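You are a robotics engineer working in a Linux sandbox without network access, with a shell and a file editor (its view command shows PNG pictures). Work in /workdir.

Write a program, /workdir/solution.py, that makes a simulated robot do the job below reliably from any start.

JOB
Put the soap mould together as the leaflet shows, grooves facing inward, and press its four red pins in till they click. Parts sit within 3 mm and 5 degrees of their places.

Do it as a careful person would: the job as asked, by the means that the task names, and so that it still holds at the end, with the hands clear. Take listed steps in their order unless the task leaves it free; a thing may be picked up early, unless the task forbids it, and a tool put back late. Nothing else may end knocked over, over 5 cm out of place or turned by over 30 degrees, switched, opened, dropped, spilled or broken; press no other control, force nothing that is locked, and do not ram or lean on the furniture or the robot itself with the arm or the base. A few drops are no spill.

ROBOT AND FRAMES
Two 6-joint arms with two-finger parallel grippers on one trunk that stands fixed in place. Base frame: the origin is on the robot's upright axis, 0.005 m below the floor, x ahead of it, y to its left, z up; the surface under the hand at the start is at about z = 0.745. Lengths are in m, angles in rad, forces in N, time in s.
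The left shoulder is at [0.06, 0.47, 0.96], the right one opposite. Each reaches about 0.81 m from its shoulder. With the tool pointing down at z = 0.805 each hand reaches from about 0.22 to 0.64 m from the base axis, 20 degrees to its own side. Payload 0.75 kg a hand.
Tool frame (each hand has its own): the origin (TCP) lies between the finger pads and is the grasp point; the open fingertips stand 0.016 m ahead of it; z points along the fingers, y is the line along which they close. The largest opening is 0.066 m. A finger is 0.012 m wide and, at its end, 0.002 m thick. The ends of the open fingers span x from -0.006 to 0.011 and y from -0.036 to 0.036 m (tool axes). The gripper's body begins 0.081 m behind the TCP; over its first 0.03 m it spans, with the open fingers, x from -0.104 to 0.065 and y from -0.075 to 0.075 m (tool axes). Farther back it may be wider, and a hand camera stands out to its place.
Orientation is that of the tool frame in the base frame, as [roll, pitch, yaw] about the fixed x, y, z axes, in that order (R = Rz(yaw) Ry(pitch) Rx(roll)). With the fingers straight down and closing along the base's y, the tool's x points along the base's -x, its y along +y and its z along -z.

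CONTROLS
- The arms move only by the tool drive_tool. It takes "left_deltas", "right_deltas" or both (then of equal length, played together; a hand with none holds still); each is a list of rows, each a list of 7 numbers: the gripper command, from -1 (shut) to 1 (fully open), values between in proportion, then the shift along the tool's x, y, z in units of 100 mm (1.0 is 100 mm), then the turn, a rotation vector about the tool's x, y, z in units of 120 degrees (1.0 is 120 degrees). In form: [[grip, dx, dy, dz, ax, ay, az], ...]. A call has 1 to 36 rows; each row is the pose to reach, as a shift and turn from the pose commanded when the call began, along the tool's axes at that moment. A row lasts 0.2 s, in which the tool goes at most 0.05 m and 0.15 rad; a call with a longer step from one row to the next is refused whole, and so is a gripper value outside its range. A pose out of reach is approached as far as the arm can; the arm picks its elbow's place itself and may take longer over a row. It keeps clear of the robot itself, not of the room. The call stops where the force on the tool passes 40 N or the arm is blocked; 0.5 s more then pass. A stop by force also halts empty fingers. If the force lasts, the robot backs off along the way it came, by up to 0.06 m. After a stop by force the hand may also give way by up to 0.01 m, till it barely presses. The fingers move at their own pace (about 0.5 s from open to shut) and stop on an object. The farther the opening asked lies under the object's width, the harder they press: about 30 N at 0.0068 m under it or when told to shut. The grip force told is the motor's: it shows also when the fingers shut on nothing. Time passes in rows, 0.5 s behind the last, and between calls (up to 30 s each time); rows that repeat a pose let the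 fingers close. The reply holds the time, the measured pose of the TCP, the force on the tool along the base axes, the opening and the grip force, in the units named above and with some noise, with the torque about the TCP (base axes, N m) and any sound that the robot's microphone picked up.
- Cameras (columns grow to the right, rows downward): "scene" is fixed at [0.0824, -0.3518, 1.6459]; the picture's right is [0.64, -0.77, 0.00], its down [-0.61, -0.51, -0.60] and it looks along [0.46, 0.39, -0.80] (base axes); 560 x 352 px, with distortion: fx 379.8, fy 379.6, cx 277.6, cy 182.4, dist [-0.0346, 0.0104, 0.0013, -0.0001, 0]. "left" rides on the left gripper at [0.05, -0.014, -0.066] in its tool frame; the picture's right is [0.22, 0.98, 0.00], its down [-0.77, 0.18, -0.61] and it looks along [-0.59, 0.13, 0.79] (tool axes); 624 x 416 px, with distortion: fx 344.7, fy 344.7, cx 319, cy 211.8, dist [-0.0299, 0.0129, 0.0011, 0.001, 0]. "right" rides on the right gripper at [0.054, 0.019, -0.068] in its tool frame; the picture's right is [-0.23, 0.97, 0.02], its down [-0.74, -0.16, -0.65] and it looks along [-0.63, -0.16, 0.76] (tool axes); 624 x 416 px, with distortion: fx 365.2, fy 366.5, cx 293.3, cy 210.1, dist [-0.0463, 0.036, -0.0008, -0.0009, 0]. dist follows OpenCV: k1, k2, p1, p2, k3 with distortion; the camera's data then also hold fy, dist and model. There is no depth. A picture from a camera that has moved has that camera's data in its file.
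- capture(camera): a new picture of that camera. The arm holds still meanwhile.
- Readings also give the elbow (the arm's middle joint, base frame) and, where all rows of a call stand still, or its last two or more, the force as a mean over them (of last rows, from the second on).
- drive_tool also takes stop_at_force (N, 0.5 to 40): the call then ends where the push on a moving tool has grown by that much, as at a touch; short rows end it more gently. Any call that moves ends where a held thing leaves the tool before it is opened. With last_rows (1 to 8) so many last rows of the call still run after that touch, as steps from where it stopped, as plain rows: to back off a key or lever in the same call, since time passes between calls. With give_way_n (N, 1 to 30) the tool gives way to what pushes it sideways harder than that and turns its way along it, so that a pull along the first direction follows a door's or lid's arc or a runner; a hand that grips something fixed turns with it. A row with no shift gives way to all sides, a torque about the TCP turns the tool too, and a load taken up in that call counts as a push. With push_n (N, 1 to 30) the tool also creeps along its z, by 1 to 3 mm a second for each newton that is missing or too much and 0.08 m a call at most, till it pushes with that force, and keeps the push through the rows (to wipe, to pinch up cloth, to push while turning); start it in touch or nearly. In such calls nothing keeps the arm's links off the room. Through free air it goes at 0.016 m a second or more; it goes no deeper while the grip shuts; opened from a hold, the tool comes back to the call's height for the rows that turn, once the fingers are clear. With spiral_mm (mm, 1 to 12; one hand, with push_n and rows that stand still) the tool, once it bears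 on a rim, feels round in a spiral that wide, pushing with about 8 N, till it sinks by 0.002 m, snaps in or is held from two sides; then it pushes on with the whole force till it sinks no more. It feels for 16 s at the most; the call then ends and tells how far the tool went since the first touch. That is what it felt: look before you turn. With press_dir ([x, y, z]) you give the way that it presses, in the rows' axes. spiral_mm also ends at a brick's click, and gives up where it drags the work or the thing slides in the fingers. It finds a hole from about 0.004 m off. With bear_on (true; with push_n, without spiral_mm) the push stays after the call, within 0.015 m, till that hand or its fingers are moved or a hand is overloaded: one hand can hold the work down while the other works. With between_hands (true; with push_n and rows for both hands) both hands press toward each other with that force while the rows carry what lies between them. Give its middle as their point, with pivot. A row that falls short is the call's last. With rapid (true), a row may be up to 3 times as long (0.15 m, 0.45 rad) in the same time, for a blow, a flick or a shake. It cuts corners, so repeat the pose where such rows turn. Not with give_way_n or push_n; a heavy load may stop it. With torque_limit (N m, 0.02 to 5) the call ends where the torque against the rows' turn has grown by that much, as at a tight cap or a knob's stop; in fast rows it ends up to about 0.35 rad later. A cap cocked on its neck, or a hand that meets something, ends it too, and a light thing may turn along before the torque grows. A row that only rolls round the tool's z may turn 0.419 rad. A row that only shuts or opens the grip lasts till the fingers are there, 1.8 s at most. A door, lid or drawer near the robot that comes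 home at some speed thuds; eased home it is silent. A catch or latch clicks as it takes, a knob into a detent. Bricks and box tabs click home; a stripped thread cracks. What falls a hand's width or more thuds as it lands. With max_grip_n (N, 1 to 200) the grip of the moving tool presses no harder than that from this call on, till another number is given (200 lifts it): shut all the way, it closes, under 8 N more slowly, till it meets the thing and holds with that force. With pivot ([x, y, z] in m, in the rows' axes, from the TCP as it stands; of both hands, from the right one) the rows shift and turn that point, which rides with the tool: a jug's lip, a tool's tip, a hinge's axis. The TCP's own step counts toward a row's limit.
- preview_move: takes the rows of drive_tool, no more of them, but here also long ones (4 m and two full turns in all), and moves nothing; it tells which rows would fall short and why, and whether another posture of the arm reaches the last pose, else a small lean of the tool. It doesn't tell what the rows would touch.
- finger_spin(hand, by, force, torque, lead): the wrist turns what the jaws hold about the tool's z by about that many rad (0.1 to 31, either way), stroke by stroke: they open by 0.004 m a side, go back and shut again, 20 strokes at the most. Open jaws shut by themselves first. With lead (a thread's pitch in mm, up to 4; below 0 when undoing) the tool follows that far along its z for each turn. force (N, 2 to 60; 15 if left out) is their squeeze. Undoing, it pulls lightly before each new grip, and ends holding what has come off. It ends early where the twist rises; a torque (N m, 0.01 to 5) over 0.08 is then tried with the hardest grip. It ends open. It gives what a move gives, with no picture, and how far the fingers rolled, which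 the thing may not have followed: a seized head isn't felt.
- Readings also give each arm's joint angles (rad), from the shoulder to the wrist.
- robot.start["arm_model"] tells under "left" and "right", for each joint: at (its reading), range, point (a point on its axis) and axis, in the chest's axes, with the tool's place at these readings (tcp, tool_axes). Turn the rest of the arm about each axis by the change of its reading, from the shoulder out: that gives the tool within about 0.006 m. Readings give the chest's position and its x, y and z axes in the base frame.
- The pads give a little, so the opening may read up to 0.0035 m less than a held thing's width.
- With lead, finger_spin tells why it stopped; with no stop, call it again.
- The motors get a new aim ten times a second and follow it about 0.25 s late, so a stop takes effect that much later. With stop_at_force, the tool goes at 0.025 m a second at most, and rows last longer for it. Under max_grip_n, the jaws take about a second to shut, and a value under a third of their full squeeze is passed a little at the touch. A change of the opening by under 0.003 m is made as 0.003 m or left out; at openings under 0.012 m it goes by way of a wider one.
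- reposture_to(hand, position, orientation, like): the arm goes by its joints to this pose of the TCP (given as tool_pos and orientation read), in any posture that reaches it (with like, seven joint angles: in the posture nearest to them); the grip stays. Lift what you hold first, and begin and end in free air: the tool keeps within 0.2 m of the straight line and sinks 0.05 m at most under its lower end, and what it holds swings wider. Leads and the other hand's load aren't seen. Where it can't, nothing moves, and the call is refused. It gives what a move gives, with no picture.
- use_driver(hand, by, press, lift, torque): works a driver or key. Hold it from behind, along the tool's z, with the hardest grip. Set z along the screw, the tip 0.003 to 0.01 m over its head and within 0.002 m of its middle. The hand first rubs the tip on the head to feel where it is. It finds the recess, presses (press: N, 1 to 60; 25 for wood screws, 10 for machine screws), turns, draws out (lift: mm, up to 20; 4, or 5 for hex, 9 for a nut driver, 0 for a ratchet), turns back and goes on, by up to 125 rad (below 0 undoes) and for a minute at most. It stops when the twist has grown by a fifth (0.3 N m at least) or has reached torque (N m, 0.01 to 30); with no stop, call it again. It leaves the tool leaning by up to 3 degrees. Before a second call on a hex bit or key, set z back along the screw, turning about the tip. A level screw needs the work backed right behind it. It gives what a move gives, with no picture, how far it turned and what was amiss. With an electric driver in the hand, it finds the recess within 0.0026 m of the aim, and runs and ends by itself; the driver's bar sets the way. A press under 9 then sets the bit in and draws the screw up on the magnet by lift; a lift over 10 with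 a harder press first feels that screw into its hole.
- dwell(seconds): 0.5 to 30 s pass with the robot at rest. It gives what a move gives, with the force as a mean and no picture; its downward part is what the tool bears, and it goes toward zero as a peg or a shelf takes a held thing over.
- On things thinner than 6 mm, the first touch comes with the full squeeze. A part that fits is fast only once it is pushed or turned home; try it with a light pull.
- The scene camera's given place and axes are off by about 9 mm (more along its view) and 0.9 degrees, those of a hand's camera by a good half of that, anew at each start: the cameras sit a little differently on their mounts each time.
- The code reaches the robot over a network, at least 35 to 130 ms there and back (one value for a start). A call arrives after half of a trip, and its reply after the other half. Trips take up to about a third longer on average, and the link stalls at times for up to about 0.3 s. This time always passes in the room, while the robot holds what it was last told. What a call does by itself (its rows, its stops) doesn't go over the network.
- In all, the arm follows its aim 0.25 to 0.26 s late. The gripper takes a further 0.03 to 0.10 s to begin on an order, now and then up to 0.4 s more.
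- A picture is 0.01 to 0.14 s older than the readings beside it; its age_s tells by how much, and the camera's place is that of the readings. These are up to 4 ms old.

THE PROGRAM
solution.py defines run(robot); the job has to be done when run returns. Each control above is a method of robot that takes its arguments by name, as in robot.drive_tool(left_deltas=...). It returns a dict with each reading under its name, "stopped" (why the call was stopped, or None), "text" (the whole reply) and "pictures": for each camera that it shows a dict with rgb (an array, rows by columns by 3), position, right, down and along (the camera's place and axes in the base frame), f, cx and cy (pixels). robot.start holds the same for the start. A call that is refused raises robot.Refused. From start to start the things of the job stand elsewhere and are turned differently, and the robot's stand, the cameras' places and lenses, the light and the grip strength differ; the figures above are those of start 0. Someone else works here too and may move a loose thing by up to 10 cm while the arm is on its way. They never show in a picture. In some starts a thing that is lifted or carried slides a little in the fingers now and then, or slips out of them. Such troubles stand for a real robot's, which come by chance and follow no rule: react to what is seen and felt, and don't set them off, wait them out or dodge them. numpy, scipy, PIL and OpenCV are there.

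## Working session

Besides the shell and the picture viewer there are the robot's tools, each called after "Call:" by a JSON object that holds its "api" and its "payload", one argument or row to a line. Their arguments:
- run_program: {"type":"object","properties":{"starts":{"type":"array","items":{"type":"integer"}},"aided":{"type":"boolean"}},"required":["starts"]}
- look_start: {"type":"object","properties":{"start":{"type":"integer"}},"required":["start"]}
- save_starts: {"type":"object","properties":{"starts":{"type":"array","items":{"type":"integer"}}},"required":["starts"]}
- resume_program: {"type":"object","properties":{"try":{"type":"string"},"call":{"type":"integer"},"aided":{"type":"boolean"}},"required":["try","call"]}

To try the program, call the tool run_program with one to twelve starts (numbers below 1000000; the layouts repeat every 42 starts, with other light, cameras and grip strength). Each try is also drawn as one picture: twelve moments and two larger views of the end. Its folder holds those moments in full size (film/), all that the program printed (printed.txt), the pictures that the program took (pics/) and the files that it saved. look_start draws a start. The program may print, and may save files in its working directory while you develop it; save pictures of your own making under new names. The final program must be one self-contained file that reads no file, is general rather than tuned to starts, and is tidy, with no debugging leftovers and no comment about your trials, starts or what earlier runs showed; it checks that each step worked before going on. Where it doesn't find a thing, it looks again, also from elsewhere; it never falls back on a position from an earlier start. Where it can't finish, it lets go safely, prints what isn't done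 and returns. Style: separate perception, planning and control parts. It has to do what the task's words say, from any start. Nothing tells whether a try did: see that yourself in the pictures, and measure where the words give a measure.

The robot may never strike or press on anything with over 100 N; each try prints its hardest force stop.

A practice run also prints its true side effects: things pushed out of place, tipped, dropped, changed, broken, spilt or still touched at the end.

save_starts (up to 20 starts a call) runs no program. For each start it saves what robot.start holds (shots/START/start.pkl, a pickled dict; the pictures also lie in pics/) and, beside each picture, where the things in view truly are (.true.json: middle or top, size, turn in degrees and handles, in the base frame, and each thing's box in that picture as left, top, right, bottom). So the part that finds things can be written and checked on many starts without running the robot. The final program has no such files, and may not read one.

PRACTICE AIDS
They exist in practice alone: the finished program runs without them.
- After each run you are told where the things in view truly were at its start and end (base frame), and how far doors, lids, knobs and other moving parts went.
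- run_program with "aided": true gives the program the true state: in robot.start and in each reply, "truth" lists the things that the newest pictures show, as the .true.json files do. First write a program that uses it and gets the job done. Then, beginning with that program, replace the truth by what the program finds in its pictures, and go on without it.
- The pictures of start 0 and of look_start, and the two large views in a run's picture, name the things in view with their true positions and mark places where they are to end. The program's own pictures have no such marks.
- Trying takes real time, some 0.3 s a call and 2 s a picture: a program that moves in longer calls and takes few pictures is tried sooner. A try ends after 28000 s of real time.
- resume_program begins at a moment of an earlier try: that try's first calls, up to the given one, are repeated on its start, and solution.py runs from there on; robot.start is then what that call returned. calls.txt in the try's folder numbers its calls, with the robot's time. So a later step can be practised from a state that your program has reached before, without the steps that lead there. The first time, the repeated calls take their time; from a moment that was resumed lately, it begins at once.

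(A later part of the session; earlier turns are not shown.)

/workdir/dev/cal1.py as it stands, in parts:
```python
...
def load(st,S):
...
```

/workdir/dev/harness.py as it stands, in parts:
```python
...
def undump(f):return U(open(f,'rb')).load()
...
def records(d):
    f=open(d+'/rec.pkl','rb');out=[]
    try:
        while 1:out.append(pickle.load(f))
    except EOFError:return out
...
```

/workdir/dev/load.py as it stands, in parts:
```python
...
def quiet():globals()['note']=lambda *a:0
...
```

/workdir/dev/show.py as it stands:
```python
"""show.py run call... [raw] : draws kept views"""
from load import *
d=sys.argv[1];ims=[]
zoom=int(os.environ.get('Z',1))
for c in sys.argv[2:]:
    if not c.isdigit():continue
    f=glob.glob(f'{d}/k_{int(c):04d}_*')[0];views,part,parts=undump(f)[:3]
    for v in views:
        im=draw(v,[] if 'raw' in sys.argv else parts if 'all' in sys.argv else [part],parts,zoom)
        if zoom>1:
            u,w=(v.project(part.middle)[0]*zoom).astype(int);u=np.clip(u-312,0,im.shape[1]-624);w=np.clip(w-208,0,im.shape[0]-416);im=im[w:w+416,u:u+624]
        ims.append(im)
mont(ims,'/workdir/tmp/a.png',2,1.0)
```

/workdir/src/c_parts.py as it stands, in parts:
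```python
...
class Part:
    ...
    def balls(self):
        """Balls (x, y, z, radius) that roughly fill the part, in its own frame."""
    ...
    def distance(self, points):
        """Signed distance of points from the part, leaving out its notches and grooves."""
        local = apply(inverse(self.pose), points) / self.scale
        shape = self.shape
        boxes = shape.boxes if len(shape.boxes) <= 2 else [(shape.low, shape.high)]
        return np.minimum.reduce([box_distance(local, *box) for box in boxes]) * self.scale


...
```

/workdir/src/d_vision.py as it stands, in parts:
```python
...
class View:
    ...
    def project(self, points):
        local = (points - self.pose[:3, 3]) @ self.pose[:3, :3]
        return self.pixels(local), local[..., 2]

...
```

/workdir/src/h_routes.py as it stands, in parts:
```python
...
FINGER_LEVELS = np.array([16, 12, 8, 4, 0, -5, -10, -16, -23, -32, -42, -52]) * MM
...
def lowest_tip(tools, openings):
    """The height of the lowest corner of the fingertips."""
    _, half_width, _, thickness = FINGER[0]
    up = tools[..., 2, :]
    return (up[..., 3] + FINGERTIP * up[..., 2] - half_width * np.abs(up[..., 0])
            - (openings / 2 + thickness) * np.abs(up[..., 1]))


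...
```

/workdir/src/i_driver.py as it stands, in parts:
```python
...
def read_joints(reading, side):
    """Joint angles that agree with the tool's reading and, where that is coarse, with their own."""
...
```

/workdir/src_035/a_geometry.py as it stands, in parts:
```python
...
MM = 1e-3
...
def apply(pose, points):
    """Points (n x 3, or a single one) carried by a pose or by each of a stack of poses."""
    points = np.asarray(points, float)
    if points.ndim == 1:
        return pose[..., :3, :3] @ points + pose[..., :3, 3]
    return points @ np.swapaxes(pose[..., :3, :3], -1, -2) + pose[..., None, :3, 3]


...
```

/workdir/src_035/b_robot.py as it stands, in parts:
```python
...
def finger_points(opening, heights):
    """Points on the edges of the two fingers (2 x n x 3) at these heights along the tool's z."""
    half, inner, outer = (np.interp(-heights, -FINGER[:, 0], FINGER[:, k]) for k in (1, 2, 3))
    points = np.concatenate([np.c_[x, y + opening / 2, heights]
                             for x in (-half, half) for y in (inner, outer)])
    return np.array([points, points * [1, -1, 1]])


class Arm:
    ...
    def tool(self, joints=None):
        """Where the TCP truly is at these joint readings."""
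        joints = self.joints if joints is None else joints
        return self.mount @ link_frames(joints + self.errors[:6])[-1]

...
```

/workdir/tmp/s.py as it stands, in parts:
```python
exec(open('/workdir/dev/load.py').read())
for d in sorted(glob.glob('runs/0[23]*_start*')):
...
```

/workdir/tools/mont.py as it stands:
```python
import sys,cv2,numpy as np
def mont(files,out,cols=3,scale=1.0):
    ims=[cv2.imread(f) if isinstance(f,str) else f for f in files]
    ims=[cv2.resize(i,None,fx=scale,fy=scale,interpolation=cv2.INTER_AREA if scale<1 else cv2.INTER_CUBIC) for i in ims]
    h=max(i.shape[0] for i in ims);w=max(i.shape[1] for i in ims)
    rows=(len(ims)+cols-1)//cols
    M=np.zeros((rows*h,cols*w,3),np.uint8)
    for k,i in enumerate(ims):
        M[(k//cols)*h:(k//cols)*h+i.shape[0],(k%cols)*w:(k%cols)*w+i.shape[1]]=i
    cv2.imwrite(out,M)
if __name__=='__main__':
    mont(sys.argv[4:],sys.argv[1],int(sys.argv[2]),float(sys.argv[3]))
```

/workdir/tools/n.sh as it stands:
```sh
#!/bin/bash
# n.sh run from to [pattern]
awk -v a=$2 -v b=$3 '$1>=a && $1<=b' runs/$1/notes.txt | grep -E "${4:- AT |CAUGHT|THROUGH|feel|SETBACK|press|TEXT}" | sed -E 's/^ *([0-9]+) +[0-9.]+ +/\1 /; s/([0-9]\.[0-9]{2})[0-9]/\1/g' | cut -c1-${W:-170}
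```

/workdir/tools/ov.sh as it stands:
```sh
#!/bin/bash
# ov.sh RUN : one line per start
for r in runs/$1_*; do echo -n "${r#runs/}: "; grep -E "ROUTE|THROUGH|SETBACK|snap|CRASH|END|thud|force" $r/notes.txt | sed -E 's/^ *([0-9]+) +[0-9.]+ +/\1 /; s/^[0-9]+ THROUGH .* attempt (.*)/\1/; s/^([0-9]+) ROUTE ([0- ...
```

Call:
{"api": "run_program", "payload": {
  "starts": [20,21,22,23,24,25,26,27,28,29,30,31]
}}

```text
start 20: the program ran to its end; ended at 1383 s after 1025 calls; force stops 0; side effects: none; picture: runs/036_start20/film.png
truly, at the start (base frame, m): long mould wall middle [0.421, 0.307, 0.767], turned 2.0 degrees; short mould wall middle [0.376, 0.4, 0.767], turned -172.0 degrees; long mould wall middle [0.448, 0.348, 0.767], turned 3.0 degrees; short mould wall middle [0.35, 0.486, 0.767], turned 180.0 degrees; long divider middle [0.447, -0.104, 0.774], turned -156.0 degrees; long divider middle [0.459, -0.131, 0.774], turned -156.0 degrees; short divider middle [0.471, -0.158, 0.774], turned -156.0 degrees; short divider middle [0.482, -0.185, 0.774], turned -156.0 degrees; short divider middle [0.494, -0.212, 0.774], turned -156.0 degrees; short divider middle [0.484, -0.249, 0.774], turned -156.0 degrees; locking pin middle [0.321, 0.267, 0.753], turned 63.0 degrees; locking pin middle [0.261, -0.037, 0.753], turned -149.0 degrees; locking pin middle [0.271, -0.101, 0.753], turned -104.0 degrees; locking pin middle [0.234, 0.263, 0.753], turned 54.0 degrees; mould base middle [0.432, 0.103, 0.757], turned -88.0 degrees; divider holder middle [0.477, -0.172, 0.756], turned -66.0 degrees
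truly, at the end (base frame, m): long mould wall middle [0.348, 0.1, 0.785], turned -88.0 degrees; short mould wall middle [0.429, 0.22, 0.785], turned -178.0 degrees; long mould wall middle [0.517, 0.106, 0.785], turned 92.0 degrees; short mould wall middle [0.437, -0.014, 0.785], turned 2.0 degrees; long divider middle [0.408, 0.102, 0.787], turned -88.0 degrees; long divider middle [0.459, 0.104, 0.787], turned -88.0 degrees; short divider middle [0.434, 0.081, 0.787], turned 2.0 degrees; short divider middle [0.433, 0.125, 0.787], turned 2.0 degrees; short divider middle [0.436, 0.037, 0.787], turned -178.0 degrees; short divider middle [0.431, 0.169, 0.787], turned -178.0 degrees; locking pin middle [0.344, 0.217, 0.79], turned 62.0 degrees; locking pin middle [0.352, -0.016, 0.79], turned -172.0 degrees; locking pin middle [0.513, 0.222, 0.789], turned -122.0 degrees; divider holder middle [0.477, -0.173, 0.756], turned -67.0 degrees; pin block middle [0.267, 0.101, 0.763], turned -90.0 degrees; mould base middle [0.432, 0.103, 0.757], turned -88.0 degrees
The mould is put together and its pins are pressed home.

start 21: the program ran to its end; ended at 1407 s after 1016 calls; force stops 0; side effects: none; picture: runs/036_start21/film.png
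truly, at the start (base frame, m): long mould wall middle [0.536, 0.286, 0.766], turned -9.0 degrees; short mould wall middle [0.575, 0.21, 0.766], turned 161.0 degrees; long mould wall middle [0.486, 0.108, 0.766], turned 175.0 degrees; short mould wall middle [0.492, 0.164, 0.766], turned 168.0 degrees; long divider middle [0.474, -0.275, 0.772], turned -178.0 degrees; long divider middle [0.475, -0.303, 0.772], turned -178.0 degrees; short divider middle [0.476, -0.331, 0.772], turned -178.0 degrees; short divider middle [0.477, -0.359, 0.772], turned -178.0 degrees; short divider middle [0.478, -0.387, 0.772], turned -178.0 degrees; short divider middle [0.478, -0.415, 0.772], turned -178.0 degrees; locking pin middle [0.313, -0.169, 0.753], turned -73.0 degrees; locking pin middle [0.365, -0.397, 0.753], turned -143.0 degrees; locking pin middle [0.391, 0.06, 0.753], turned -6.0 degrees; locking pin middle [0.317, -0.262, 0.753], turned 173.0 degrees; pin block middle [0.336, -0.051, 0.762], turned -95.0 degrees; divider holder middle [0.476, -0.345, 0.755], turned -88.0 degrees
truly, at the end (base frame, m): long mould wall middle [0.425, -0.06, 0.783], turned -96.0 degrees; short mould wall middle [0.516, 0.042, 0.783], turned 174.0 degrees; long mould wall middle [0.586, -0.076, 0.783], turned 84.0 degrees; short mould wall middle [0.495, -0.179, 0.783], turned -6.0 degrees; long divider middle [0.482, -0.065, 0.785], turned 84.0 degrees; long divider middle [0.531, -0.07, 0.785], turned 84.0 degrees; short divider middle [0.504, -0.088, 0.785], turned -6.0 degrees; short divider middle [0.5, -0.13, 0.785], turned -6.0 degrees; short divider middle [0.513, -0.005, 0.785], turned -6.0 degrees; short divider middle [0.508, -0.047, 0.785], turned -6.0 degrees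; locking pin middle [0.415, -0.171, 0.787], turned 152.0 degrees; locking pin middle [0.436, 0.05, 0.787], turned 177.0 degrees; locking pin middle [0.596, 0.034, 0.787], turned -39.0 degrees; locking pin middle [0.574, -0.187, 0.787], turned 171.0 degrees; divider holder middle [0.477, -0.355, 0.755], turned -90.0 degrees
The mould is put together and its pins are pressed home.

start 22: the program ran to its end; ended at 1418 s after 1074 calls; force stops 0; side effects: none; picture: runs/036_start22/film.png
truly, at the start (base frame, m): long mould wall middle [0.393, 0.092, 0.755], turned -12.0 degrees; short mould wall middle [0.555, 0.145, 0.755], turned 4.0 degrees; long mould wall middle [0.464, 0.252, 0.755], turned -28.0 degrees; short mould wall middle [0.625, 0.309, 0.755], turned 135.0 degrees; long divider middle [0.413, -0.304, 0.761], turned 161.0 degrees; long divider middle [0.404, -0.33, 0.761], turned 161.0 degrees; short divider middle [0.395, -0.357, 0.761], turned 161.0 degrees; short divider middle [0.386, -0.383, 0.761], turned 161.0 degrees; short divider middle [0.377, -0.409, 0.761], turned 161.0 degrees; short divider middle [0.368, -0.436, 0.761], turned 161.0 degrees; locking pin middle [0.244, -0.208, 0.742], turned -165.0 degrees; locking pin middle [0.295, 0.067, 0.742], turned -82.0 degrees; locking pin middle [0.356, 0.167, 0.742], turned 88.0 degrees; locking pin middle [0.218, -0.092, 0.742], turned -95.0 degrees; pin block middle [0.268, -0.047, 0.751], turned -102.0 degrees; mould base middle [0.422, -0.088, 0.745], turned -103.0 degrees
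truly, at the end (base frame, m): long mould wall middle [0.345, -0.069, 0.772], turned -103.0 degrees; short mould wall middle [0.397, -0.195, 0.772], turned -13.0 degrees; long mould wall middle [0.501, -0.106, 0.772], turned 77.0 degrees; short mould wall middle [0.449, 0.02, 0.772], turned 167.0 degrees; long divider middle [0.447, -0.093, 0.774], turned -104.0 degrees; long divider middle [0.399, -0.082, 0.774], turned 76.0 degrees; short divider middle [0.428, -0.067, 0.774], turned -13.0 degrees; short divider middle [0.418, -0.108, 0.774], turned 167.0 degrees; short divider middle [0.408, -0.148, 0.774], turned -13.0 degrees; short divider middle [0.438, -0.027, 0.774], turned -13.0 degrees; locking pin middle [0.37, 0.038, 0.776], turned -13.0 degrees; locking pin middle [0.526, 0.001, 0.776], turned 95.0 degrees; locking pin middle [0.319, -0.177, 0.776], turned 125.0 degrees; locking pin middle [0.474, -0.214, 0.776], turned 115.0 degrees; divider holder middle [0.391, -0.37, 0.744], turned -109.0 degrees; pin block middle [0.289, -0.076, 0.751], turned -103.0 degrees
The mould is put together and its pins are pressed home.

start 23: the program ran to its end; ended at 1340 s after 1046 calls; force stops 0; side effects: none; picture: runs/036_start23/film.png
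truly, at the start (base frame, m): long mould wall middle [0.514, 0.106, 0.761], turned -11.0 degrees; short mould wall middle [0.441, 0.205, 0.761], turned 172.0 degrees; long mould wall middle [0.553, 0.251, 0.761], turned 165.0 degrees; short mould wall middle [0.64, 0.344, 0.761], turned 0.0 degrees; long divider middle [0.436, -0.336, 0.768], turned 147.0 degrees; long divider middle [0.42, -0.361, 0.768], turned 147.0 degrees; short divider middle [0.404, -0.385, 0.768], turned 147.0 degrees; short divider middle [0.388, -0.41, 0.768], turned 147.0 degrees; short divider middle [0.372, -0.434, 0.768], turned 147.0 degrees; short divider middle [0.356, -0.458, 0.768], turned 147.0 degrees; locking pin middle [0.261, -0.306, 0.748], turned 161.0 degrees; locking pin middle [0.318, 0.017, 0.747], turned 158.0 degrees; locking pin middle [0.345, 0.146, 0.747], turned 168.0 degrees; locking pin middle [0.221, -0.218, 0.747], turned -119.0 degrees; pin block middle [0.287, -0.06, 0.757], turned -96.0 degrees; divider holder middle [0.396, -0.397, 0.75], turned -123.0 degrees
truly, at the end (base frame, m): long mould wall middle [0.406, -0.077, 0.779], turned -110.0 degrees; short mould wall middle [0.525, 0.002, 0.779], turned 160.0 degrees; long mould wall middle [0.563, -0.136, 0.779], turned 70.0 degrees; short mould wall middle [0.444, -0.216, 0.779], turned -20.0 degrees; long divider middle [0.461, -0.098, 0.781], turned 70.0 degrees; long divider middle [0.509, -0.116, 0.781], turned 70.0 degrees; short divider middle [0.508, -0.045, 0.781], turned -20.0 degrees; short divider middle [0.462, -0.168, 0.781], turned 160.0 degrees; short divider middle [0.477, -0.127, 0.781], turned -20.0 degrees; short divider middle [0.493, -0.086, 0.781], turned -20.0 degrees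; locking pin middle [0.522, -0.245, 0.784], turned 178.0 degrees; locking pin middle [0.365, -0.187, 0.784], turned 178.0 degrees; locking pin middle [0.446, 0.031, 0.783], turned 177.0 degrees; locking pin middle [0.603, -0.027, 0.783], turned -166.0 degrees; divider holder middle [0.394, -0.399, 0.75], turned -123.0 degrees; pin block middle [0.285, -0.096, 0.757], turned -86.0 degrees
Setback: the long wall does not sit in its place.
The mould is put together and its pins are pressed home.

start 24: the program ran to its end; ended at 1939 s after 1336 calls; force stops 0; side effects: none; picture: runs/036_start24/film.png
truly, at the start (base frame, m): long mould wall middle [0.621, 0.226, 0.762], turned -4.0 degrees; short mould wall middle [0.707, 0.342, 0.762], turned -16.0 degrees; long mould wall middle [0.622, 0.439, 0.762], turned 156.0 degrees; short mould wall middle [0.548, 0.314, 0.762], turned 170.0 degrees; long divider middle [0.555, -0.208, 0.768], turned 135.0 degrees; long divider middle [0.534, -0.229, 0.768], turned 135.0 degrees; short divider middle [0.513, -0.249, 0.768], turned 135.0 degrees; short divider middle [0.492, -0.27, 0.768], turned 135.0 degrees; short divider middle [0.472, -0.291, 0.768], turned 135.0 degrees; short divider middle [0.451, -0.312, 0.768], turned -45.0 degrees; locking pin middle [0.37, 0.195, 0.747], turned 51.0 degrees; locking pin middle [0.387, -0.002, 0.748], turned 178.0 degrees; locking pin middle [0.329, -0.085, 0.747], turned -110.0 degrees; locking pin middle [0.382, -0.114, 0.747], turned 170.0 degrees; pin block middle [0.369, 0.056, 0.757], turned -99.0 degrees; divider holder middle [0.503, -0.26, 0.75], turned -135.0 degrees
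truly, at the end (base frame, m): long mould wall middle [0.449, 0.064, 0.779], turned -95.0 degrees; short mould wall middle [0.524, -0.061, 0.779], turned -5.0 degrees; long mould wall middle [0.618, 0.048, 0.779], turned 85.0 degrees; short mould wall middle [0.544, 0.172, 0.779], turned 175.0 degrees; long divider middle [0.56, 0.053, 0.782], turned -95.0 degrees; long divider middle [0.508, 0.058, 0.782], turned -95.0 degrees; short divider middle [0.536, 0.078, 0.782], turned -5.0 degrees; short divider middle [0.54, 0.122, 0.782], turned -5.0 degrees; short divider middle [0.532, 0.033, 0.782], turned 175.0 degrees; short divider middle [0.529, -0.01, 0.782], turned 175.0 degrees; locking pin middle [0.459, 0.179, 0.784], turned -108.0 degrees; locking pin middle [0.627, 0.165, 0.784], turned 81.0 degrees; locking pin middle [0.439, -0.054, 0.784], turned -174.0 degrees; locking pin middle [0.607, -0.068, 0.784], turned -108.0 degrees; divider holder middle [0.503, -0.26, 0.75], turned -135.0 degrees; pin block middle [0.349, 0.058, 0.757], turned -98.0 degrees
Setback: the long wall does not sit in its place.
Setback: the right hand met something.
Setback: the right hand met something.
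Setback: the left hand met something.
Setback: the left hand met something.
Setback: the left hand met something.
The mould is put together and its pins are pressed home.

start 25: the program ran to its end; ended at 1495 s after 1188 calls; force stops 0; side effects: none; picture: runs/036_start25/film.png
truly, at the start (base frame, m): long mould wall middle [0.561, 0.087, 0.756], turned -8.0 degrees; short mould wall middle [0.598, 0.201, 0.756], turned -6.0 degrees; long mould wall middle [0.5, 0.149, 0.756], turned -2.0 degrees; short mould wall middle [0.655, 0.328, 0.756], turned -42.0 degrees; long divider middle [0.554, -0.313, 0.762], turned 157.0 degrees; long divider middle [0.543, -0.339, 0.762], turned -23.0 degrees; short divider middle [0.532, -0.365, 0.762], turned 157.0 degrees; short divider middle [0.521, -0.391, 0.762], turned 157.0 degrees; short divider middle [0.51, -0.417, 0.762], turned 157.0 degrees; short divider middle [0.498, -0.443, 0.762], turned 157.0 degrees; locking pin middle [0.372, -0.277, 0.743], turned -86.0 degrees; locking pin middle [0.371, 0.076, 0.743], turned -177.0 degrees; locking pin middle [0.342, -0.004, 0.743], turned 153.0 degrees; locking pin middle [0.334, -0.388, 0.743], turned 90.0 degrees; pin block middle [0.346, -0.125, 0.752], turned -107.0 degrees; mould base middle [0.511, -0.109, 0.746], turned -101.0 degrees
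truly, at the end (base frame, m): long mould wall middle [0.431, -0.093, 0.773], turned -100.0 degrees; short mould wall middle [0.532, 0.002, 0.773], turned 169.0 degrees; long mould wall middle [0.591, -0.124, 0.773], turned 79.0 degrees; short mould wall middle [0.491, -0.219, 0.773], turned -11.0 degrees; long divider middle [0.537, -0.113, 0.776], turned -101.0 degrees; long divider middle [0.487, -0.104, 0.776], turned -101.0 degrees; short divider middle [0.524, -0.046, 0.776], turned 169.0 degrees; short divider middle [0.508, -0.13, 0.776], turned -11.0 degrees; short divider middle [0.5, -0.171, 0.776], turned 169.0 degrees; short divider middle [0.516, -0.088, 0.776], turned -10.0 degrees; locking pin middle [0.612, -0.013, 0.778], turned -127.0 degrees; locking pin middle [0.411, -0.205, 0.778], turned -92.0 degrees; locking pin middle [0.571, -0.234, 0.778], turned 150.0 degrees; locking pin middle [0.452, 0.016, 0.778], turned 8.0 degrees; divider holder middle [0.525, -0.38, 0.745], turned -113.0 degrees; pin block middle [0.346, -0.125, 0.752], turned -107.0 degrees
Setback: the pin slipped out of the right hand.
Setback: the short divider slipped out of the right hand.
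The mould is put together and its pins are pressed home.

start 26: the program ran to its end; ended at 2057 s after 1652 calls; force stops 0; side effects: none; picture: runs/036_start26/film.png
truly, at the start (base frame, m): long mould wall middle [0.507, 0.186, 0.752], turned -1.0 degrees; short mould wall middle [0.604, 0.281, 0.752], turned -3.0 degrees; long mould wall middle [0.532, 0.236, 0.752], turned -1.0 degrees; short mould wall middle [0.585, 0.419, 0.752], turned -63.0 degrees; long divider middle [0.541, -0.252, 0.758], turned -169.0 degrees; long divider middle [0.547, -0.281, 0.758], turned -169.0 degrees; short divider middle [0.553, -0.31, 0.758], turned -169.0 degrees; short divider middle [0.558, -0.339, 0.758], turned -169.0 degrees; short divider middle [0.564, -0.368, 0.758], turned -169.0 degrees; short divider middle [0.57, -0.397, 0.758], turned -169.0 degrees; locking pin middle [0.352, 0.092, 0.738], turned 179.0 degrees; locking pin middle [0.408, -0.184, 0.738], turned -43.0 degrees; locking pin middle [0.359, -0.307, 0.738], turned 142.0 degrees; locking pin middle [0.374, -0.232, 0.738], turned -74.0 degrees; pin block middle [0.379, 0.005, 0.748], turned -93.0 degrees; mould base middle [0.544, -0.004, 0.741], turned -93.0 degrees
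truly, at the end (base frame, m): long mould wall middle [0.459, 0.0, 0.77], turned -93.0 degrees; short mould wall middle [0.537, -0.122, 0.77], turned -3.0 degrees; long mould wall middle [0.629, -0.009, 0.77], turned 87.0 degrees; short mould wall middle [0.551, 0.113, 0.77], turned 177.0 degrees; long divider middle [0.571, -0.006, 0.772], turned -93.0 degrees; long divider middle [0.518, -0.003, 0.772], turned -93.0 degrees; short divider middle [0.546, 0.017, 0.772], turned 177.0 degrees; short divider middle [0.541, -0.071, 0.772], turned 177.0 degrees; short divider middle [0.548, 0.061, 0.772], turned 177.0 degrees; short divider middle [0.543, -0.027, 0.772], turned 177.0 degrees; locking pin middle [0.635, 0.108, 0.774], turned 106.0 degrees; locking pin middle [0.622, -0.126, 0.774], turned -161.0 degrees; locking pin middle [0.452, -0.117, 0.774], turned 150.0 degrees; locking pin middle [0.466, 0.118, 0.774], turned -145.0 degrees; divider holder middle [0.556, -0.328, 0.74], turned -78.0 degrees
Setback: the long wall does not sit in its place.
Setback: the left hand met something.
Setback: the pin does not go in.
Setback: the pin does not go in.
Setback: the right arm cannot reach that far.
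Setback: the short divider cannot be made out in the right hand.
The mould is put together and its pins are pressed home.

start 27: the program ran to its end; ended at 1521 s after 1083 calls; force stops 1, the hardest at 40 N; side effects: none; picture: runs/036_start27/film.png
truly, at the start (base frame, m): long mould wall middle [0.437, 0.107, 0.759], turned 170.0 degrees; short mould wall middle [0.5, 0.206, 0.759], turned -8.0 degrees; long mould wall middle [0.609, 0.27, 0.759], turned 174.0 degrees; short mould wall middle [0.419, 0.168, 0.759], turned -24.0 degrees; long divider middle [0.47, -0.332, 0.765], turned -173.0 degrees; long divider middle [0.473, -0.36, 0.765], turned -173.0 degrees; short divider middle [0.476, -0.388, 0.765], turned -173.0 degrees; short divider middle [0.48, -0.416, 0.765], turned -173.0 degrees; short divider middle [0.483, -0.444, 0.765], turned -173.0 degrees; short divider middle [0.486, -0.471, 0.765], turned -173.0 degrees; locking pin middle [0.281, -0.328, 0.745], turned -135.0 degrees; locking pin middle [0.601, 0.097, 0.745], turned 166.0 degrees; locking pin middle [0.285, -0.236, 0.745], turned 147.0 degrees; locking pin middle [0.262, -0.15, 0.746], turned -64.0 degrees; pin block middle [0.295, -0.067, 0.755], turned -96.0 degrees; divider holder middle [0.478, -0.402, 0.748], turned -83.0 degrees
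truly, at the end (base frame, m): long mould wall middle [0.54, -0.092, 0.776], turned 84.0 degrees; short mould wall middle [0.448, -0.195, 0.776], turned -6.0 degrees; long mould wall middle [0.379, -0.075, 0.776], turned -96.0 degrees; short mould wall middle [0.471, 0.027, 0.776], turned 174.0 degrees; long divider middle [0.435, -0.081, 0.778], turned 84.0 degrees; long divider middle [0.485, -0.087, 0.778], turned 84.0 degrees; short divider middle [0.457, -0.105, 0.778], turned 174.0 degrees; short divider middle [0.466, -0.021, 0.778], turned -6.0 degrees; short divider middle [0.462, -0.063, 0.778], turned -6.0 degrees; short divider middle [0.453, -0.147, 0.778], turned -6.0 degrees; locking pin middle [0.367, -0.187, 0.78], turned -68.0 degrees; locking pin middle [0.551, 0.018, 0.78], turned 110.0 degrees; locking pin middle [0.528, -0.204, 0.78], turned 133.0 degrees; locking pin middle [0.39, 0.035, 0.78], turned -170.0 degrees; divider holder middle [0.478, -0.402, 0.748], turned -83.0 degrees
The mould is put together and its pins are pressed home.

start 28: the program ran to its end; ended at 2024 s after 1432 calls; force stops 0; side effects: none; picture: runs/036_start28/film.png
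truly, at the start (base frame, m): long mould wall middle [0.53, 0.185, 0.753], turned -4.0 degrees; short mould wall middle [0.484, 0.291, 0.753], turned -8.0 degrees; long mould wall middle [0.475, 0.229, 0.753], turned -6.0 degrees; short mould wall middle [0.537, 0.385, 0.753], turned 174.0 degrees; long divider middle [0.481, -0.219, 0.759], turned -161.0 degrees; long divider middle [0.49, -0.245, 0.759], turned -161.0 degrees; short divider middle [0.5, -0.272, 0.759], turned -161.0 degrees; short divider middle [0.509, -0.298, 0.759], turned -161.0 degrees; short divider middle [0.518, -0.325, 0.759], turned -161.0 degrees; short divider middle [0.528, -0.351, 0.759], turned -161.0 degrees; locking pin middle [0.251, -0.134, 0.739], turned -75.0 degrees; locking pin middle [0.338, -0.247, 0.739], turned 176.0 degrees; locking pin middle [0.309, 0.158, 0.739], turned -113.0 degrees; locking pin middle [0.233, -0.201, 0.739], turned -71.0 degrees; divider holder middle [0.504, -0.285, 0.742], turned -71.0 degrees; mould base middle [0.438, -0.021, 0.743], turned -96.0 degrees
truly, at the end (base frame, m): long mould wall middle [0.358, -0.014, 0.77], turned -96.0 degrees; short mould wall middle [0.427, -0.132, 0.77], turned -6.0 degrees; long mould wall middle [0.518, -0.029, 0.77], turned 84.0 degrees; short mould wall middle [0.449, 0.089, 0.77], turned 175.0 degrees; long divider middle [0.414, -0.019, 0.772], turned 84.0 degrees; long divider middle [0.463, -0.024, 0.772], turned 84.0 degrees; short divider middle [0.432, -0.084, 0.772], turned -5.0 degrees; short divider middle [0.445, 0.041, 0.772], turned 175.0 degrees; short divider middle [0.437, -0.042, 0.772], turned -5.0 degrees; short divider middle [0.441, 0.0, 0.772], turned -5.0 degrees; locking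 pin middle [0.369, 0.097, 0.774], turned -167.0 degrees; locking pin middle [0.347, -0.124, 0.774], turned 141.0 degrees; locking pin middle [0.529, 0.081, 0.774], turned 104.0 degrees; locking pin middle [0.507, -0.14, 0.774], turned 139.0 degrees; divider holder middle [0.505, -0.286, 0.742], turned -70.0 degrees
Setback: the long wall slipped out of the left hand.
Setback: the long wall does not sit in its place.
Setback: the short wall does not sit in its place.
Setback: the short wall does not go in.
The mould is put together and its pins are pressed home.

start 29: the program ran to its end; ended at 1596 s after 1175 calls; force stops 0; side effects: none; picture: runs/036_start29/film.png
truly, at the start (base frame, m): long mould wall middle [0.534, 0.119, 0.766], turned -12.0 degrees; short mould wall middle [0.492, 0.273, 0.766], turned 173.0 degrees; long mould wall middle [0.473, 0.198, 0.766], turned -1.0 degrees; short mould wall middle [0.522, 0.412, 0.766], turned 123.0 degrees; long divider middle [0.408, -0.252, 0.773], turned -174.0 degrees; long divider middle [0.411, -0.281, 0.773], turned -174.0 degrees; short divider middle [0.414, -0.31, 0.773], turned -174.0 degrees; short divider middle [0.417, -0.339, 0.773], turned -174.0 degrees; short divider middle [0.42, -0.368, 0.773], turned -174.0 degrees; short divider middle [0.424, -0.397, 0.773], turned -174.0 degrees; locking pin middle [0.243, -0.296, 0.752], turned -73.0 degrees; locking pin middle [0.255, 0.039, 0.752], turned -173.0 degrees; locking pin middle [0.245, -0.14, 0.752], turned -104.0 degrees; locking pin middle [0.24, -0.086, 0.752], turned -136.0 degrees; divider holder middle [0.416, -0.324, 0.755], turned -84.0 degrees; mould base middle [0.447, -0.053, 0.756], turned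 -99.0 degrees
truly, at the end (base frame, m): long mould wall middle [0.364, -0.039, 0.784], turned -99.0 degrees; short mould wall middle [0.466, 0.062, 0.784], turned 171.0 degrees; long mould wall middle [0.53, -0.066, 0.784], turned 81.0 degrees; short mould wall middle [0.428, -0.167, 0.784], turned -9.0 degrees; long divider middle [0.473, -0.057, 0.786], turned 81.0 degrees; long divider middle [0.422, -0.048, 0.786], turned -99.0 degrees; short divider middle [0.451, -0.031, 0.786], turned -9.0 degrees; short divider middle [0.459, 0.013, 0.786], turned -9.0 degrees; short divider middle [0.444, -0.074, 0.786], turned 171.0 degrees; short divider middle [0.437, -0.118, 0.786], turned 171.0 degrees; locking pin middle [0.383, 0.075, 0.788], turned -65.0 degrees; locking pin middle [0.548, 0.048, 0.789], turned 86.0 degrees; locking pin middle [0.511, -0.181, 0.788], turned 116.0 degrees; locking pin middle [0.345, -0.154, 0.788], turned 101.0 degrees; divider holder middle [0.416, -0.326, 0.755], turned -84.0 degrees
Setback: the long wall does not sit in its place.
Setback: the left hand finds no place to look from.
The mould is put together and its pins are pressed home.

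start 30: the program ran to its end; ended at 1266 s after 997 calls; force stops 0; side effects: none; picture: runs/036_start30/film.png
truly, at the start (base frame, m): long mould wall middle [0.559, 0.126, 0.753], turned 8.0 degrees; short mould wall middle [0.514, 0.217, 0.753], turned -2.0 degrees; long mould wall middle [0.526, 0.326, 0.753], turned 20.0 degrees; short mould wall middle [0.388, 0.392, 0.753], turned 15.0 degrees; long divider middle [0.564, -0.27, 0.759], turned 176.0 degrees; long divider middle [0.562, -0.298, 0.759], turned 176.0 degrees; short divider middle [0.56, -0.326, 0.759], turned 176.0 degrees; short divider middle [0.558, -0.354, 0.759], turned 176.0 degrees; short divider middle [0.556, -0.382, 0.759], turned 176.0 degrees; short divider middle [0.554, -0.41, 0.759], turned 176.0 degrees; locking pin middle [0.369, -0.302, 0.74], turned -116.0 degrees; locking pin middle [0.424, 0.14, 0.74], turned 76.0 degrees; locking pin middle [0.303, 0.074, 0.74], turned -130.0 degrees; locking pin middle [0.386, -0.418, 0.74], turned 120.0 degrees; pin block middle [0.329, -0.086, 0.748], turned -85.0 degrees; mould base middle [0.49, -0.072, 0.743], turned -80.0 degrees
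truly, at the end (base frame, m): long mould wall middle [0.41, -0.085, 0.77], turned -81.0 degrees; short mould wall middle [0.472, 0.039, 0.77], turned -171.0 degrees; long mould wall middle [0.57, -0.058, 0.77], turned 99.0 degrees; short mould wall middle [0.508, -0.181, 0.77], turned 9.0 degrees; long divider middle [0.515, -0.067, 0.772], turned -81.0 degrees; long divider middle [0.466, -0.076, 0.772], turned -81.0 degrees; short divider middle [0.48, -0.009, 0.772], turned -171.0 degrees; short divider middle [0.488, -0.051, 0.772], turned -170.0 degrees; short divider middle [0.494, -0.092, 0.772], turned -171.0 degrees; short divider middle [0.5, -0.134, 0.772], turned 9.0 degrees; locking pin middle [0.428, -0.195, 0.774], turned 133.0 degrees; locking pin middle [0.551, 0.051, 0.774], turned 113.0 degrees; locking pin middle [0.392, 0.025, 0.774], turned -168.0 degrees; locking pin middle [0.587, -0.169, 0.774], turned -173.0 degrees; divider holder middle [0.559, -0.341, 0.742], turned -95.0 degrees; pin block middle [0.329, -0.086, 0.748], turned -85.0 degrees
The mould is put together and its pins are pressed home.

start 31: the program ran to its end; ended at 1457 s after 1081 calls; force stops 0; side effects: none; picture: runs/036_start31/film.png
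truly, at the start (base frame, m): long mould wall middle [0.359, 0.241, 0.76], turned 1.0 degrees; short mould wall middle [0.422, 0.371, 0.76], turned -11.0 degrees; long mould wall middle [0.369, 0.312, 0.76], turned -5.0 degrees; short mould wall middle [0.49, 0.472, 0.76], turned -148.0 degrees; long divider middle [0.474, -0.129, 0.766], turned -172.0 degrees; long divider middle [0.477, -0.157, 0.766], turned -172.0 degrees; short divider middle [0.481, -0.186, 0.766], turned -172.0 degrees; short divider middle [0.485, -0.215, 0.766], turned -172.0 degrees; short divider middle [0.489, -0.243, 0.766], turned -172.0 degrees; short divider middle [0.493, -0.272, 0.766], turned -172.0 degrees; locking pin middle [0.234, 0.147, 0.746], turned 113.0 degrees; locking pin middle [0.313, -0.144, 0.746], turned 126.0 degrees; locking pin middle [0.239, -0.137, 0.746], turned -157.0 degrees; locking pin middle [0.32, -0.294, 0.746], turned -62.0 degrees; mould base middle [0.459, 0.067, 0.75], turned -92.0 degrees; pin block middle [0.252, 0.022, 0.755], turned -87.0 degrees
truly, at the end (base frame, m): long mould wall middle [0.377, 0.07, 0.777], turned -92.0 degrees; short mould wall middle [0.465, 0.181, 0.777], turned 178.0 degrees; long mould wall middle [0.543, 0.063, 0.777], turned 88.0 degrees; short mould wall middle [0.455, -0.048, 0.777], turned -2.0 degrees; long divider middle [0.435, 0.067, 0.779], turned -92.0 degrees; long divider middle [0.486, 0.065, 0.779], turned -92.0 degrees; short divider middle [0.458, 0.002, 0.779], turned 178.0 degrees; short divider middle [0.463, 0.131, 0.779], turned -2.0 degrees; short divider middle [0.46, 0.045, 0.779], turned -2.0 degrees; short divider middle [0.462, 0.087, 0.779], turned -3.0 degrees; locking pin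 middle [0.547, 0.177, 0.781], turned -165.0 degrees; locking pin middle [0.537, -0.051, 0.781], turned -89.0 degrees; locking pin middle [0.382, 0.184, 0.781], turned -128.0 degrees; locking pin middle [0.372, -0.044, 0.781], turned -170.0 degrees; divider holder middle [0.483, -0.201, 0.748], turned -82.0 degrees
Setback: the long divider does not sit in its place.
The mould is put together and its pins are pressed home.
```

```bash
cd /workdir; tools/ov.sh 036; for r in runs/036_*; do echo -n "$(grep -c 'heard: snap' $r/notes.txt) "; done; ls runs/036_start20/film
```

```text
036_start20: |79 lw0L #0: 0 |115 lw0L #1: 0 |156 sw0L #1: 0 |218 sw0L #0: 1 |309 pn1R #1: 0 * |371 pn1R #3: 0 * |433 pn1L (439 F) #2: 1 * |514 pn5L _ |534 pn0L #0: 0 * |602 ld6R > #0: 0 |667 ld3R #1: 0 |718 sd6R > #0: 0 0 |793 sd6R > #2: 0 0 |863 sd7R #3: 0 0 |930 sd7R > #1: 1 0 1025 END 190 2431 
036_start21: |79 lw6L > #0: 0 |140 lw2L #1: 0 |178 sw1L #1: 0 |235 sw5L > #0: 0 |309 pn0R #2: 0 * |372 pn0R #3: 0 * |437 pn1R #1: 0 * |494 pn6L _ |514 pn0L #0: 1 * |598 ld1R #0: 1 |678 ld0R #1: 0 |728 sd0R #3: 0 0 |818 sd1R #2: 0 0 |879 sd1R #1: 0 0 |944 sd5R #0: 0 0 1016 END 192 2456 
036_start22: |80 lw5L > #0: 0 |137 lw0L #1: 0 |177 sw0L #1: 0 |246 sw5L > #0: 1 |366 pn1L #3: 0 * |431 pn4R #1: 0 * |496 pn4L _ |518 pn0L #0: 0 * |575 pn7R > #2: 0 * |655 ld0R #0: 0 |707 ld0R #1: 3 |811 sd0R #1: 0 0 |863 sd0R #2: 0 0 |916 sd0R #3: 1 0 |997 sd1R #0: 0 0 1074 END 205 2444 
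036_start23: |79 lw7L > #0: 0 |134 lw3L #1: 0 [172 long wall does not sit in its place] |202 lw0R #1: 0 |247 sw2L #1: 0 |300 sw6L > #0: 0 |383 pn0L #2: 0 * |443 pn2R #0: 0 * |504 pn3R #3: 0 * |567 pn3R #1: 0 * |630 ld0R #0: 0 |686 ld0R #1: 1 |756 sd0R #2: 0 0 |813 sd0R #3: 2 0 |905 sd0R #1: 0 0 |959 sd5R #0: 1 0 1046 END 201 2225 
036_start24: |79 lw11L #0: 0 [113 long wall does not sit in its place] |143 lw16L #0: 0 |191 lw0L #1: 0 |236 sw0L #1: 0 |295 sw10L _ |314 sw5L > #0: 0 |401 pn1R #1: 0 * |465 pn1R [471 right hand met something] |502 pn1R [509 right hand met something] |551 pn1L #2: 0 * |615 pn1R #3: 0 * |680 pn4L [688 left hand met something] |719 pn5L [727 left hand met something] |758 pn4L [765 left hand met something] |796 pn8L _ |817 pn0L #0: 0 * |880 ld8R > #0: 1 |969 ld2R #1: 0 |1017 sd5R > #0: 0 2 |1115 sd5R > #1: 0 0 |1189 sd6R > #2: 0 0 |1259 sd7R #3: 0 0 1336 END 330 2942 
036_start25: |79 lw6L > #0: 0 |137 lw3L #1: 0 |176 sw6L _ |194 sw1L #1: 1 |268 sw7L > #0: 0 |333 pn2R #0: 0 * |399 pn2R #3: 0 * |462 pn5L > #1: 0 * |538 pn6R [548 pin slipped out of the right hand] |578 pn6R > #2: 0 * |650 ld0R #0: 0 |703 ld0R #1: 0 |763 sd0R #2: 4 0 |923 sd0R #3: 0 0 |992 sd1R #1: 0 0 |1058 sd2R [1066 sd slipped out of the right hand] |1096 sd3R #0: 1 0 1188 END 211 2357 
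036_start26: |79 lw13L > #0: 1 [154 long wall does not sit in its place] |180 lw13R #0: 0 |222 lw0L #1: 0 |261 sw1L #1: 0 |319 sw9L _ |338 sw5L > #0: 0 |406 pn1L #0: 0 [453 left hand met something] * |502 pn1R #2: 0 * |570 pn0R #3: 1 * |654 pn1R #1: [811 pin does not go in] #1: [973 pin does not go in] _ |988 pn0R #1: 0 * |1047 ld9R #0: 0 |1106 ld4R #1: 0 |1164 sd1R #2: [1199 right reach] > [1210 sd unseen right hand] > > #2: 3 0 |1374 sd2R #3: 1 0 |1456 sd8R > #1: 1 0 |1555 sd8R > #0: 1 0 1652 END 259 3192 
036_start27: |105 lw5L > #0: 0 |159 lw5L _ |180 lw0L #1: 0 |218 sw0L #1: 0 |278 sw6L > #0: 0 |372 pn0R #1: 0 * |428 pn1R #3: 0 * |492 pn2R #2: 0 * |557 pn8L _ |577 pn0L #0: 0 (645 F) * |662 ld0R #0: 1 |731 ld0R #1: 1 |788 sd0R #2: 1 0 |865 sd0R #3: 0 0 |919 sd1R #0: 1 0 |1011 sd1R #1: 0 0 1083 END 220 2452 
036_start28: |80 lw5L [88 long wall slipped out of the left hand] |118 lw11L > #0: 0 [175 long wall does not sit in its place] |205 lw0L #1: 0 |239 sw0L #1: 0 [340 short wall does not sit in its place] |401 lw0R #1: 0 |444 sw0L #1: [584 short wall does not go in] _ |599 sw5L > #0: 0 |668 pn0R #3: 2 * |769 pn4R _ |790 pn0R #2: 0 * |853 pn4L _ |872 pn0L #0: 0 * |927 pn6R _ |947 pn0R #1: 0 * |1008 ld0R #0: 2 |1102 ld0R #1: 0 |1159 sd0R #3: 1 0 |1230 sd1R #2: 0 0 |1285 sd2R #1: 0 0 |1346 sd7R > #0: 0 0 1432 END 394 3329 
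036_start29: |79 lw5L > #0: 0 [135 long wall does not sit in its place] |165 lw0R #0: 0 |212 lw0L #1: 0 |254 sw0L #1: 0 |310 sw5L > #0: 0 |408 pn0L [408 left hand finds no place to look from] |466 pn1L #0: 0 * |525 pn2R #3: 0 * |589 pn5R _ |609 pn0R #1: 0 * |672 pn5R > #2: 0 * |750 ld0R #0: 0 |805 ld0R #1: 0 |857 sd0R #2: 1 0 |944 sd0R #3: 1 0 |1014 sd0R #1: 1 0 |1096 sd2R #0: 0 0 1175 END 267 2519 
036_start30: |79 lw9L > #0: 0 |147 lw0L #1: 0 |190 sw2L #1: 0 |250 sw6L > #0: 1 |336 pn0R #3: 0 * |402 pn0L #0: 0 * |459 pn1R #1: 0 * |521 pn1L #2: 0 * |583 ld1R #0: 1 |661 ld0R #1: 0 |712 sd0R #3: 0 0 |773 sd1R #2: 0 0 |832 sd1R #0: 0 0 |898 sd1R #1: 1 0 997 END 178 2173 
036_start31: |112 lw1L #0: 0 |152 lw0L #1: 0 |198 sw0L #1: 1 |302 sw3L #0: 0 |361 pn1L #0: 0 * |421 pn2R #3: 0 * |485 pn2R #1: 0 * |545 pn3R #2: 0 * |609 ld3R #0: 0 [668 ld does not sit in its place] |698 ld1R #1: 0 |762 sd2R #3: 0 0 |824 sd6R > #0: 0 0 |893 sd6R > #2: 0 0 |971 sd6R > #1: 2 0 1081 END 236 2380 
4 4 4 4 4 4 4 4 4 4 4 4 00_0s.png
01_34s.png
02_70s.png
03_159s.png
04_229s.png
05_326s.png
06_457s.png
07_635s.png
08_837s.png
09_1035s.png
10_1212s.png
11_1383s.png
```

```bash
cd /workdir && export OPENBLAS_NUM_THREADS=1; cat > dev/ends.py <<'E'
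# ends.py RUN : the last review picture of each start, cropped on the mould
exec(open('/workdir/dev/load.py').read())
ims=[]
for d in sorted(glob.glob(f'runs/{sys.argv[1]}_*')):
    fs=sorted(glob.glob(d+'/k_*_review.pkl'))
    if not fs:continue
    views,B=undump(fs[-1]);v=views[0]
    u,w=v.project(B.base.middle+[0,0,.03])[0].astype(int);u=np.clip(u-200,0,224);w=np.clip(w-160,0,96)
    im=v.rgb[w:w+320,u:u+400,::-1].copy();cv2.putText(im,d.split('start')[1],(5,25),0,.8,(0,255,255),2);ims.append(im)
mont(ims,'tmp/a.png',4,1)
E
python dev/ends.py 036
```

```text
(no output)
```

View /workdir/tmp/a.png

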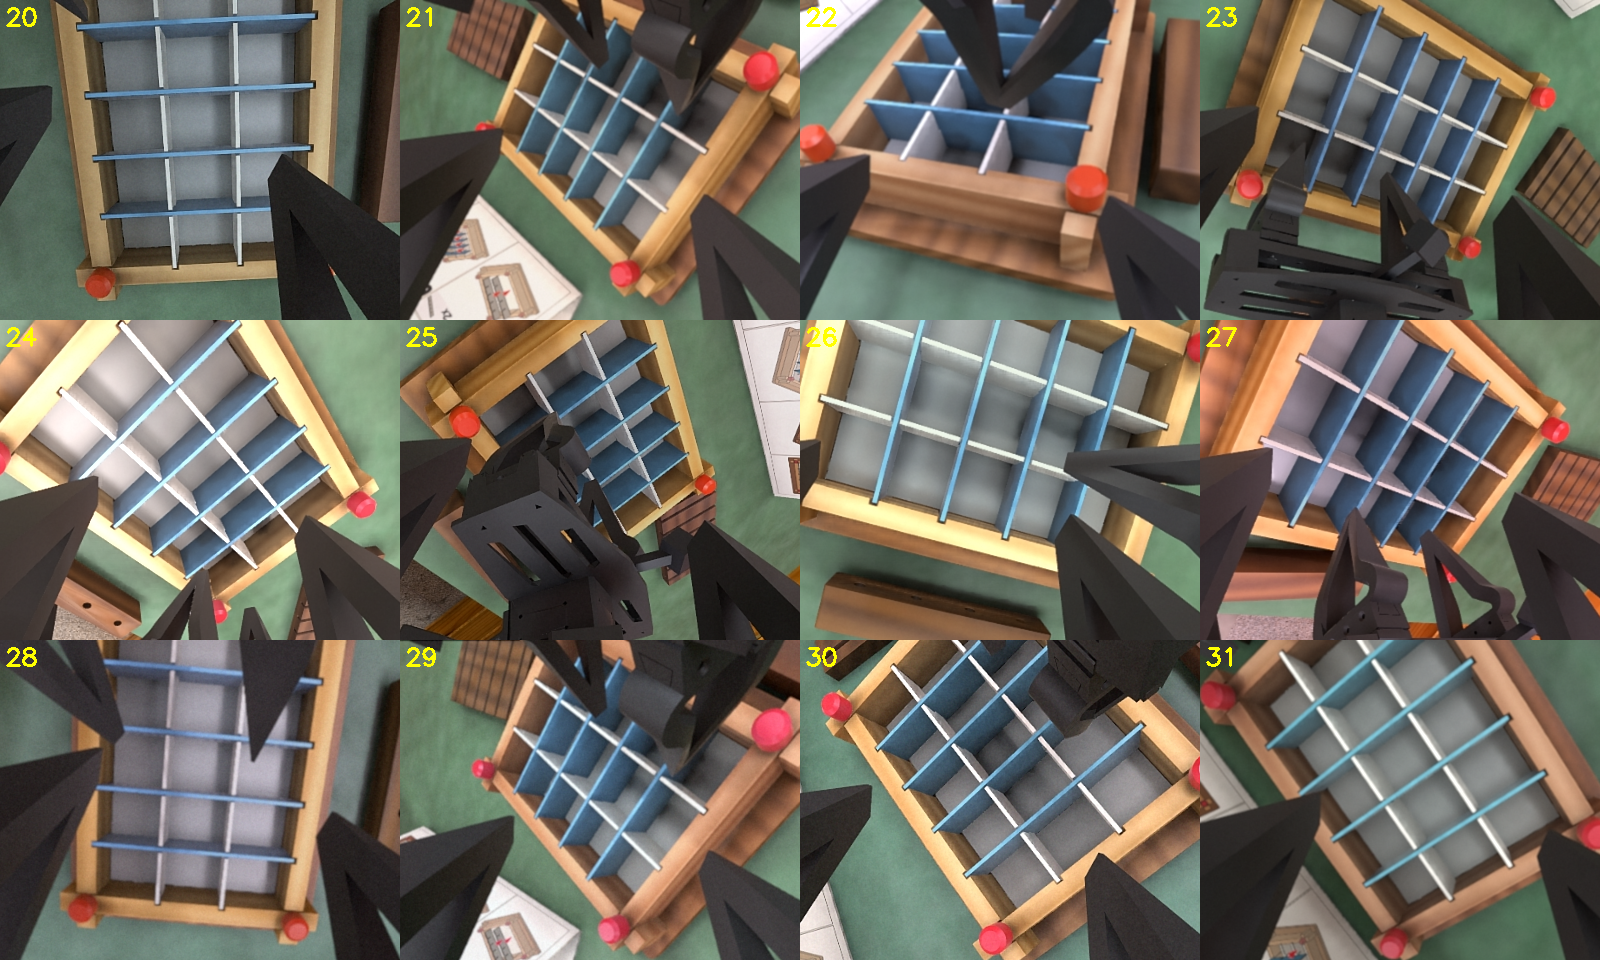

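```bash
cd /workdir && export OPENBLAS_NUM_THREADS=1; W=150 tools/n.sh 036_start24 465 800 "ROUTE.*pick|SETBACK|block slide|TEXT.*stop" ; cat > dev/met.py <<'E'
# met.py run:call:side ... : what the hand was near at a setback
exec(open('/workdir/dev/load.py').read())
quiet()
for a in sys.argv[1:]:
    d,call,side=a.split(':');call=int(call)
    B=undump(glob.glob(f'runs/{d}/ck_{call:04d}*')[0]).bench;arm=B.arms[side=='R']
    for c,n,kw,r in records('runs/'+d):
        if call-1<=c<=call and n!='capture':
            arm.joints=read_joints(r,arm.side);op=r[arm.side+'_opening'];T=arm.tool()
            pts=apply(T,finger_points(op,FINGER_LEVELS).reshape(-1,3));C,R=arm.balls()
            print(d,c,'op',op,'tip %.1f'%((lowest_tip(T,op)-B.table)/MM),T[:3,2],r[arm.side+'_ft_force'],[(p.kind,round(float(p.distance(pts).min()/MM),1)) for p in B.parts if p.distance(pts).min()<0.012],'body',[(p.kind,round(float((p.distance(C[12:])-R[12:]).min()/MM),1)) for p in B.parts if (p.distance(C[12:])-R[12:]).min()<0.015])
E
python dev/met.py 036_start24:471:R 036_start24:509:R 036_start24:688:L 036_start24:727:L 036_start24:765:L 036_start26:453:L; python dev/show.py runs/036_start24 469 684
```

```text
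465 ROUTE 1.1 pin pick R h59 a54u at [326.6 -84.8]
471 SETBACK the right hand met something
502 ROUTE 1.2 pin pick R h59 a48u at [326.3 -85.4]
509 SETBACK the right hand met something
540 block slide [0.0 0.0 0.7] 0.44 [-5.0 -10.0 0.0]
551 block slide [0.0 0.0 0.3] 0.00 [0.0 0.0 0.0]
551 ROUTE 1.4 pin pick L h59 a48u at [367.6 196.5]
615 ROUTE 1.8 pin pick R h60 a60u at [326.6 -85.2]
680 ROUTE 4.8 pin pick L h60 a60u at [386.6 -1.9]
688 SETBACK the left hand met something
719 ROUTE 5.0 pin pick L h60 a60u at [384.4 -1.9]
727 SETBACK the left hand met something
758 block slide [0.3] 0.00 [10.0 30.0 0.0]
758 ROUTE 4.9 pin pick L h60 a60u at [384.6 -2.2]
765 SETBACK the left hand met something
796 block slide [0.3] 0.00 [10.0 30.0 0.0]
796 ROUTE 8.6 pin pick L h32 a72u at [384.4 -1.7]
036_start24 470 op 0.0298 tip 31.4 [ 0.32 -0.38 -0.87] [0.7, 0.2, 2.6] [] body []
036_start24 471 op 0.0291 tip 11.9 [ 0.33 -0.37 -0.87] [-4.6, -10.3, 13.6] [('block', -0.3), ('pin', -0.3)] body []
036_start24 508 op 0.0338 tip 32.2 [ 0.35 -0.46 -0.82] [0.3, -1.7, 3.2] [] body []
036_start24 509 op 0.0332 tip 11.9 [ 0.37 -0.45 -0.81] [-3.8, -10.4, 12.6] [('block', 0.9), ('pin', 2.3)] body []
036_start24 687 op 0.027 tip 29.4 [ 0.01 -0.42 -0.91] [-1.1, -0.5, 1.9] [('pin', 11.1)] body []
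036_start24 688 op 0.0264 tip 8.4 [ 0.01 -0.42 -0.91] [-5.4, 7.9, 11.5] [('base', 1.1), ('long wall', 3.9), ('block', 8.4), ('pin', 0.5)] body []
036_start24 726 op 0.027 tip 30.4 [-0.02 -0.4  -0.91] [-6.0, 6.5, 2.9] [('long wall', 10.8), ('pin', 11.7)] body []
036_start24 727 op 0.0264 tip 6.8 [-0.   -0.41 -0.91] [-4.0, 5.7, 10.7] [('base', 0.8), ('long wall', 4.1), ('block', 7.9), ('pin', 1.5)] body []
036_start24 764 op 0.027 tip 30.9 [-0.01 -0.41 -0.91] [-5.8, 7.0, 1.2] [] body []
036_start24 765 op 0.0264 tip 5.5 [-0.01 -0.42 -0.91] [-3.5, 3.1, 9.2] [('base', 1.6), ('long wall', 4.5), ('block', 6.6), ('pin', 2.1)] body []
036_start26 453 op 0.0 tip 107.4 [ 0.51 -0.3  -0.8 ] [2.9, -0.7, 7.8] [('pin', -2.1)] body []Traceback (most recent call last):
  File "/workdir/dev/show.py", line 7, in <module>
    f=glob.glob(f'{d}/k_{int(c):04d}_*')[0];views,part,parts=undump(f)[:3]
      ~~~~~~~~~~~~~~~~~~~~~~~~~~~~~~~~~~^^^
IndexError: list index out of range
```

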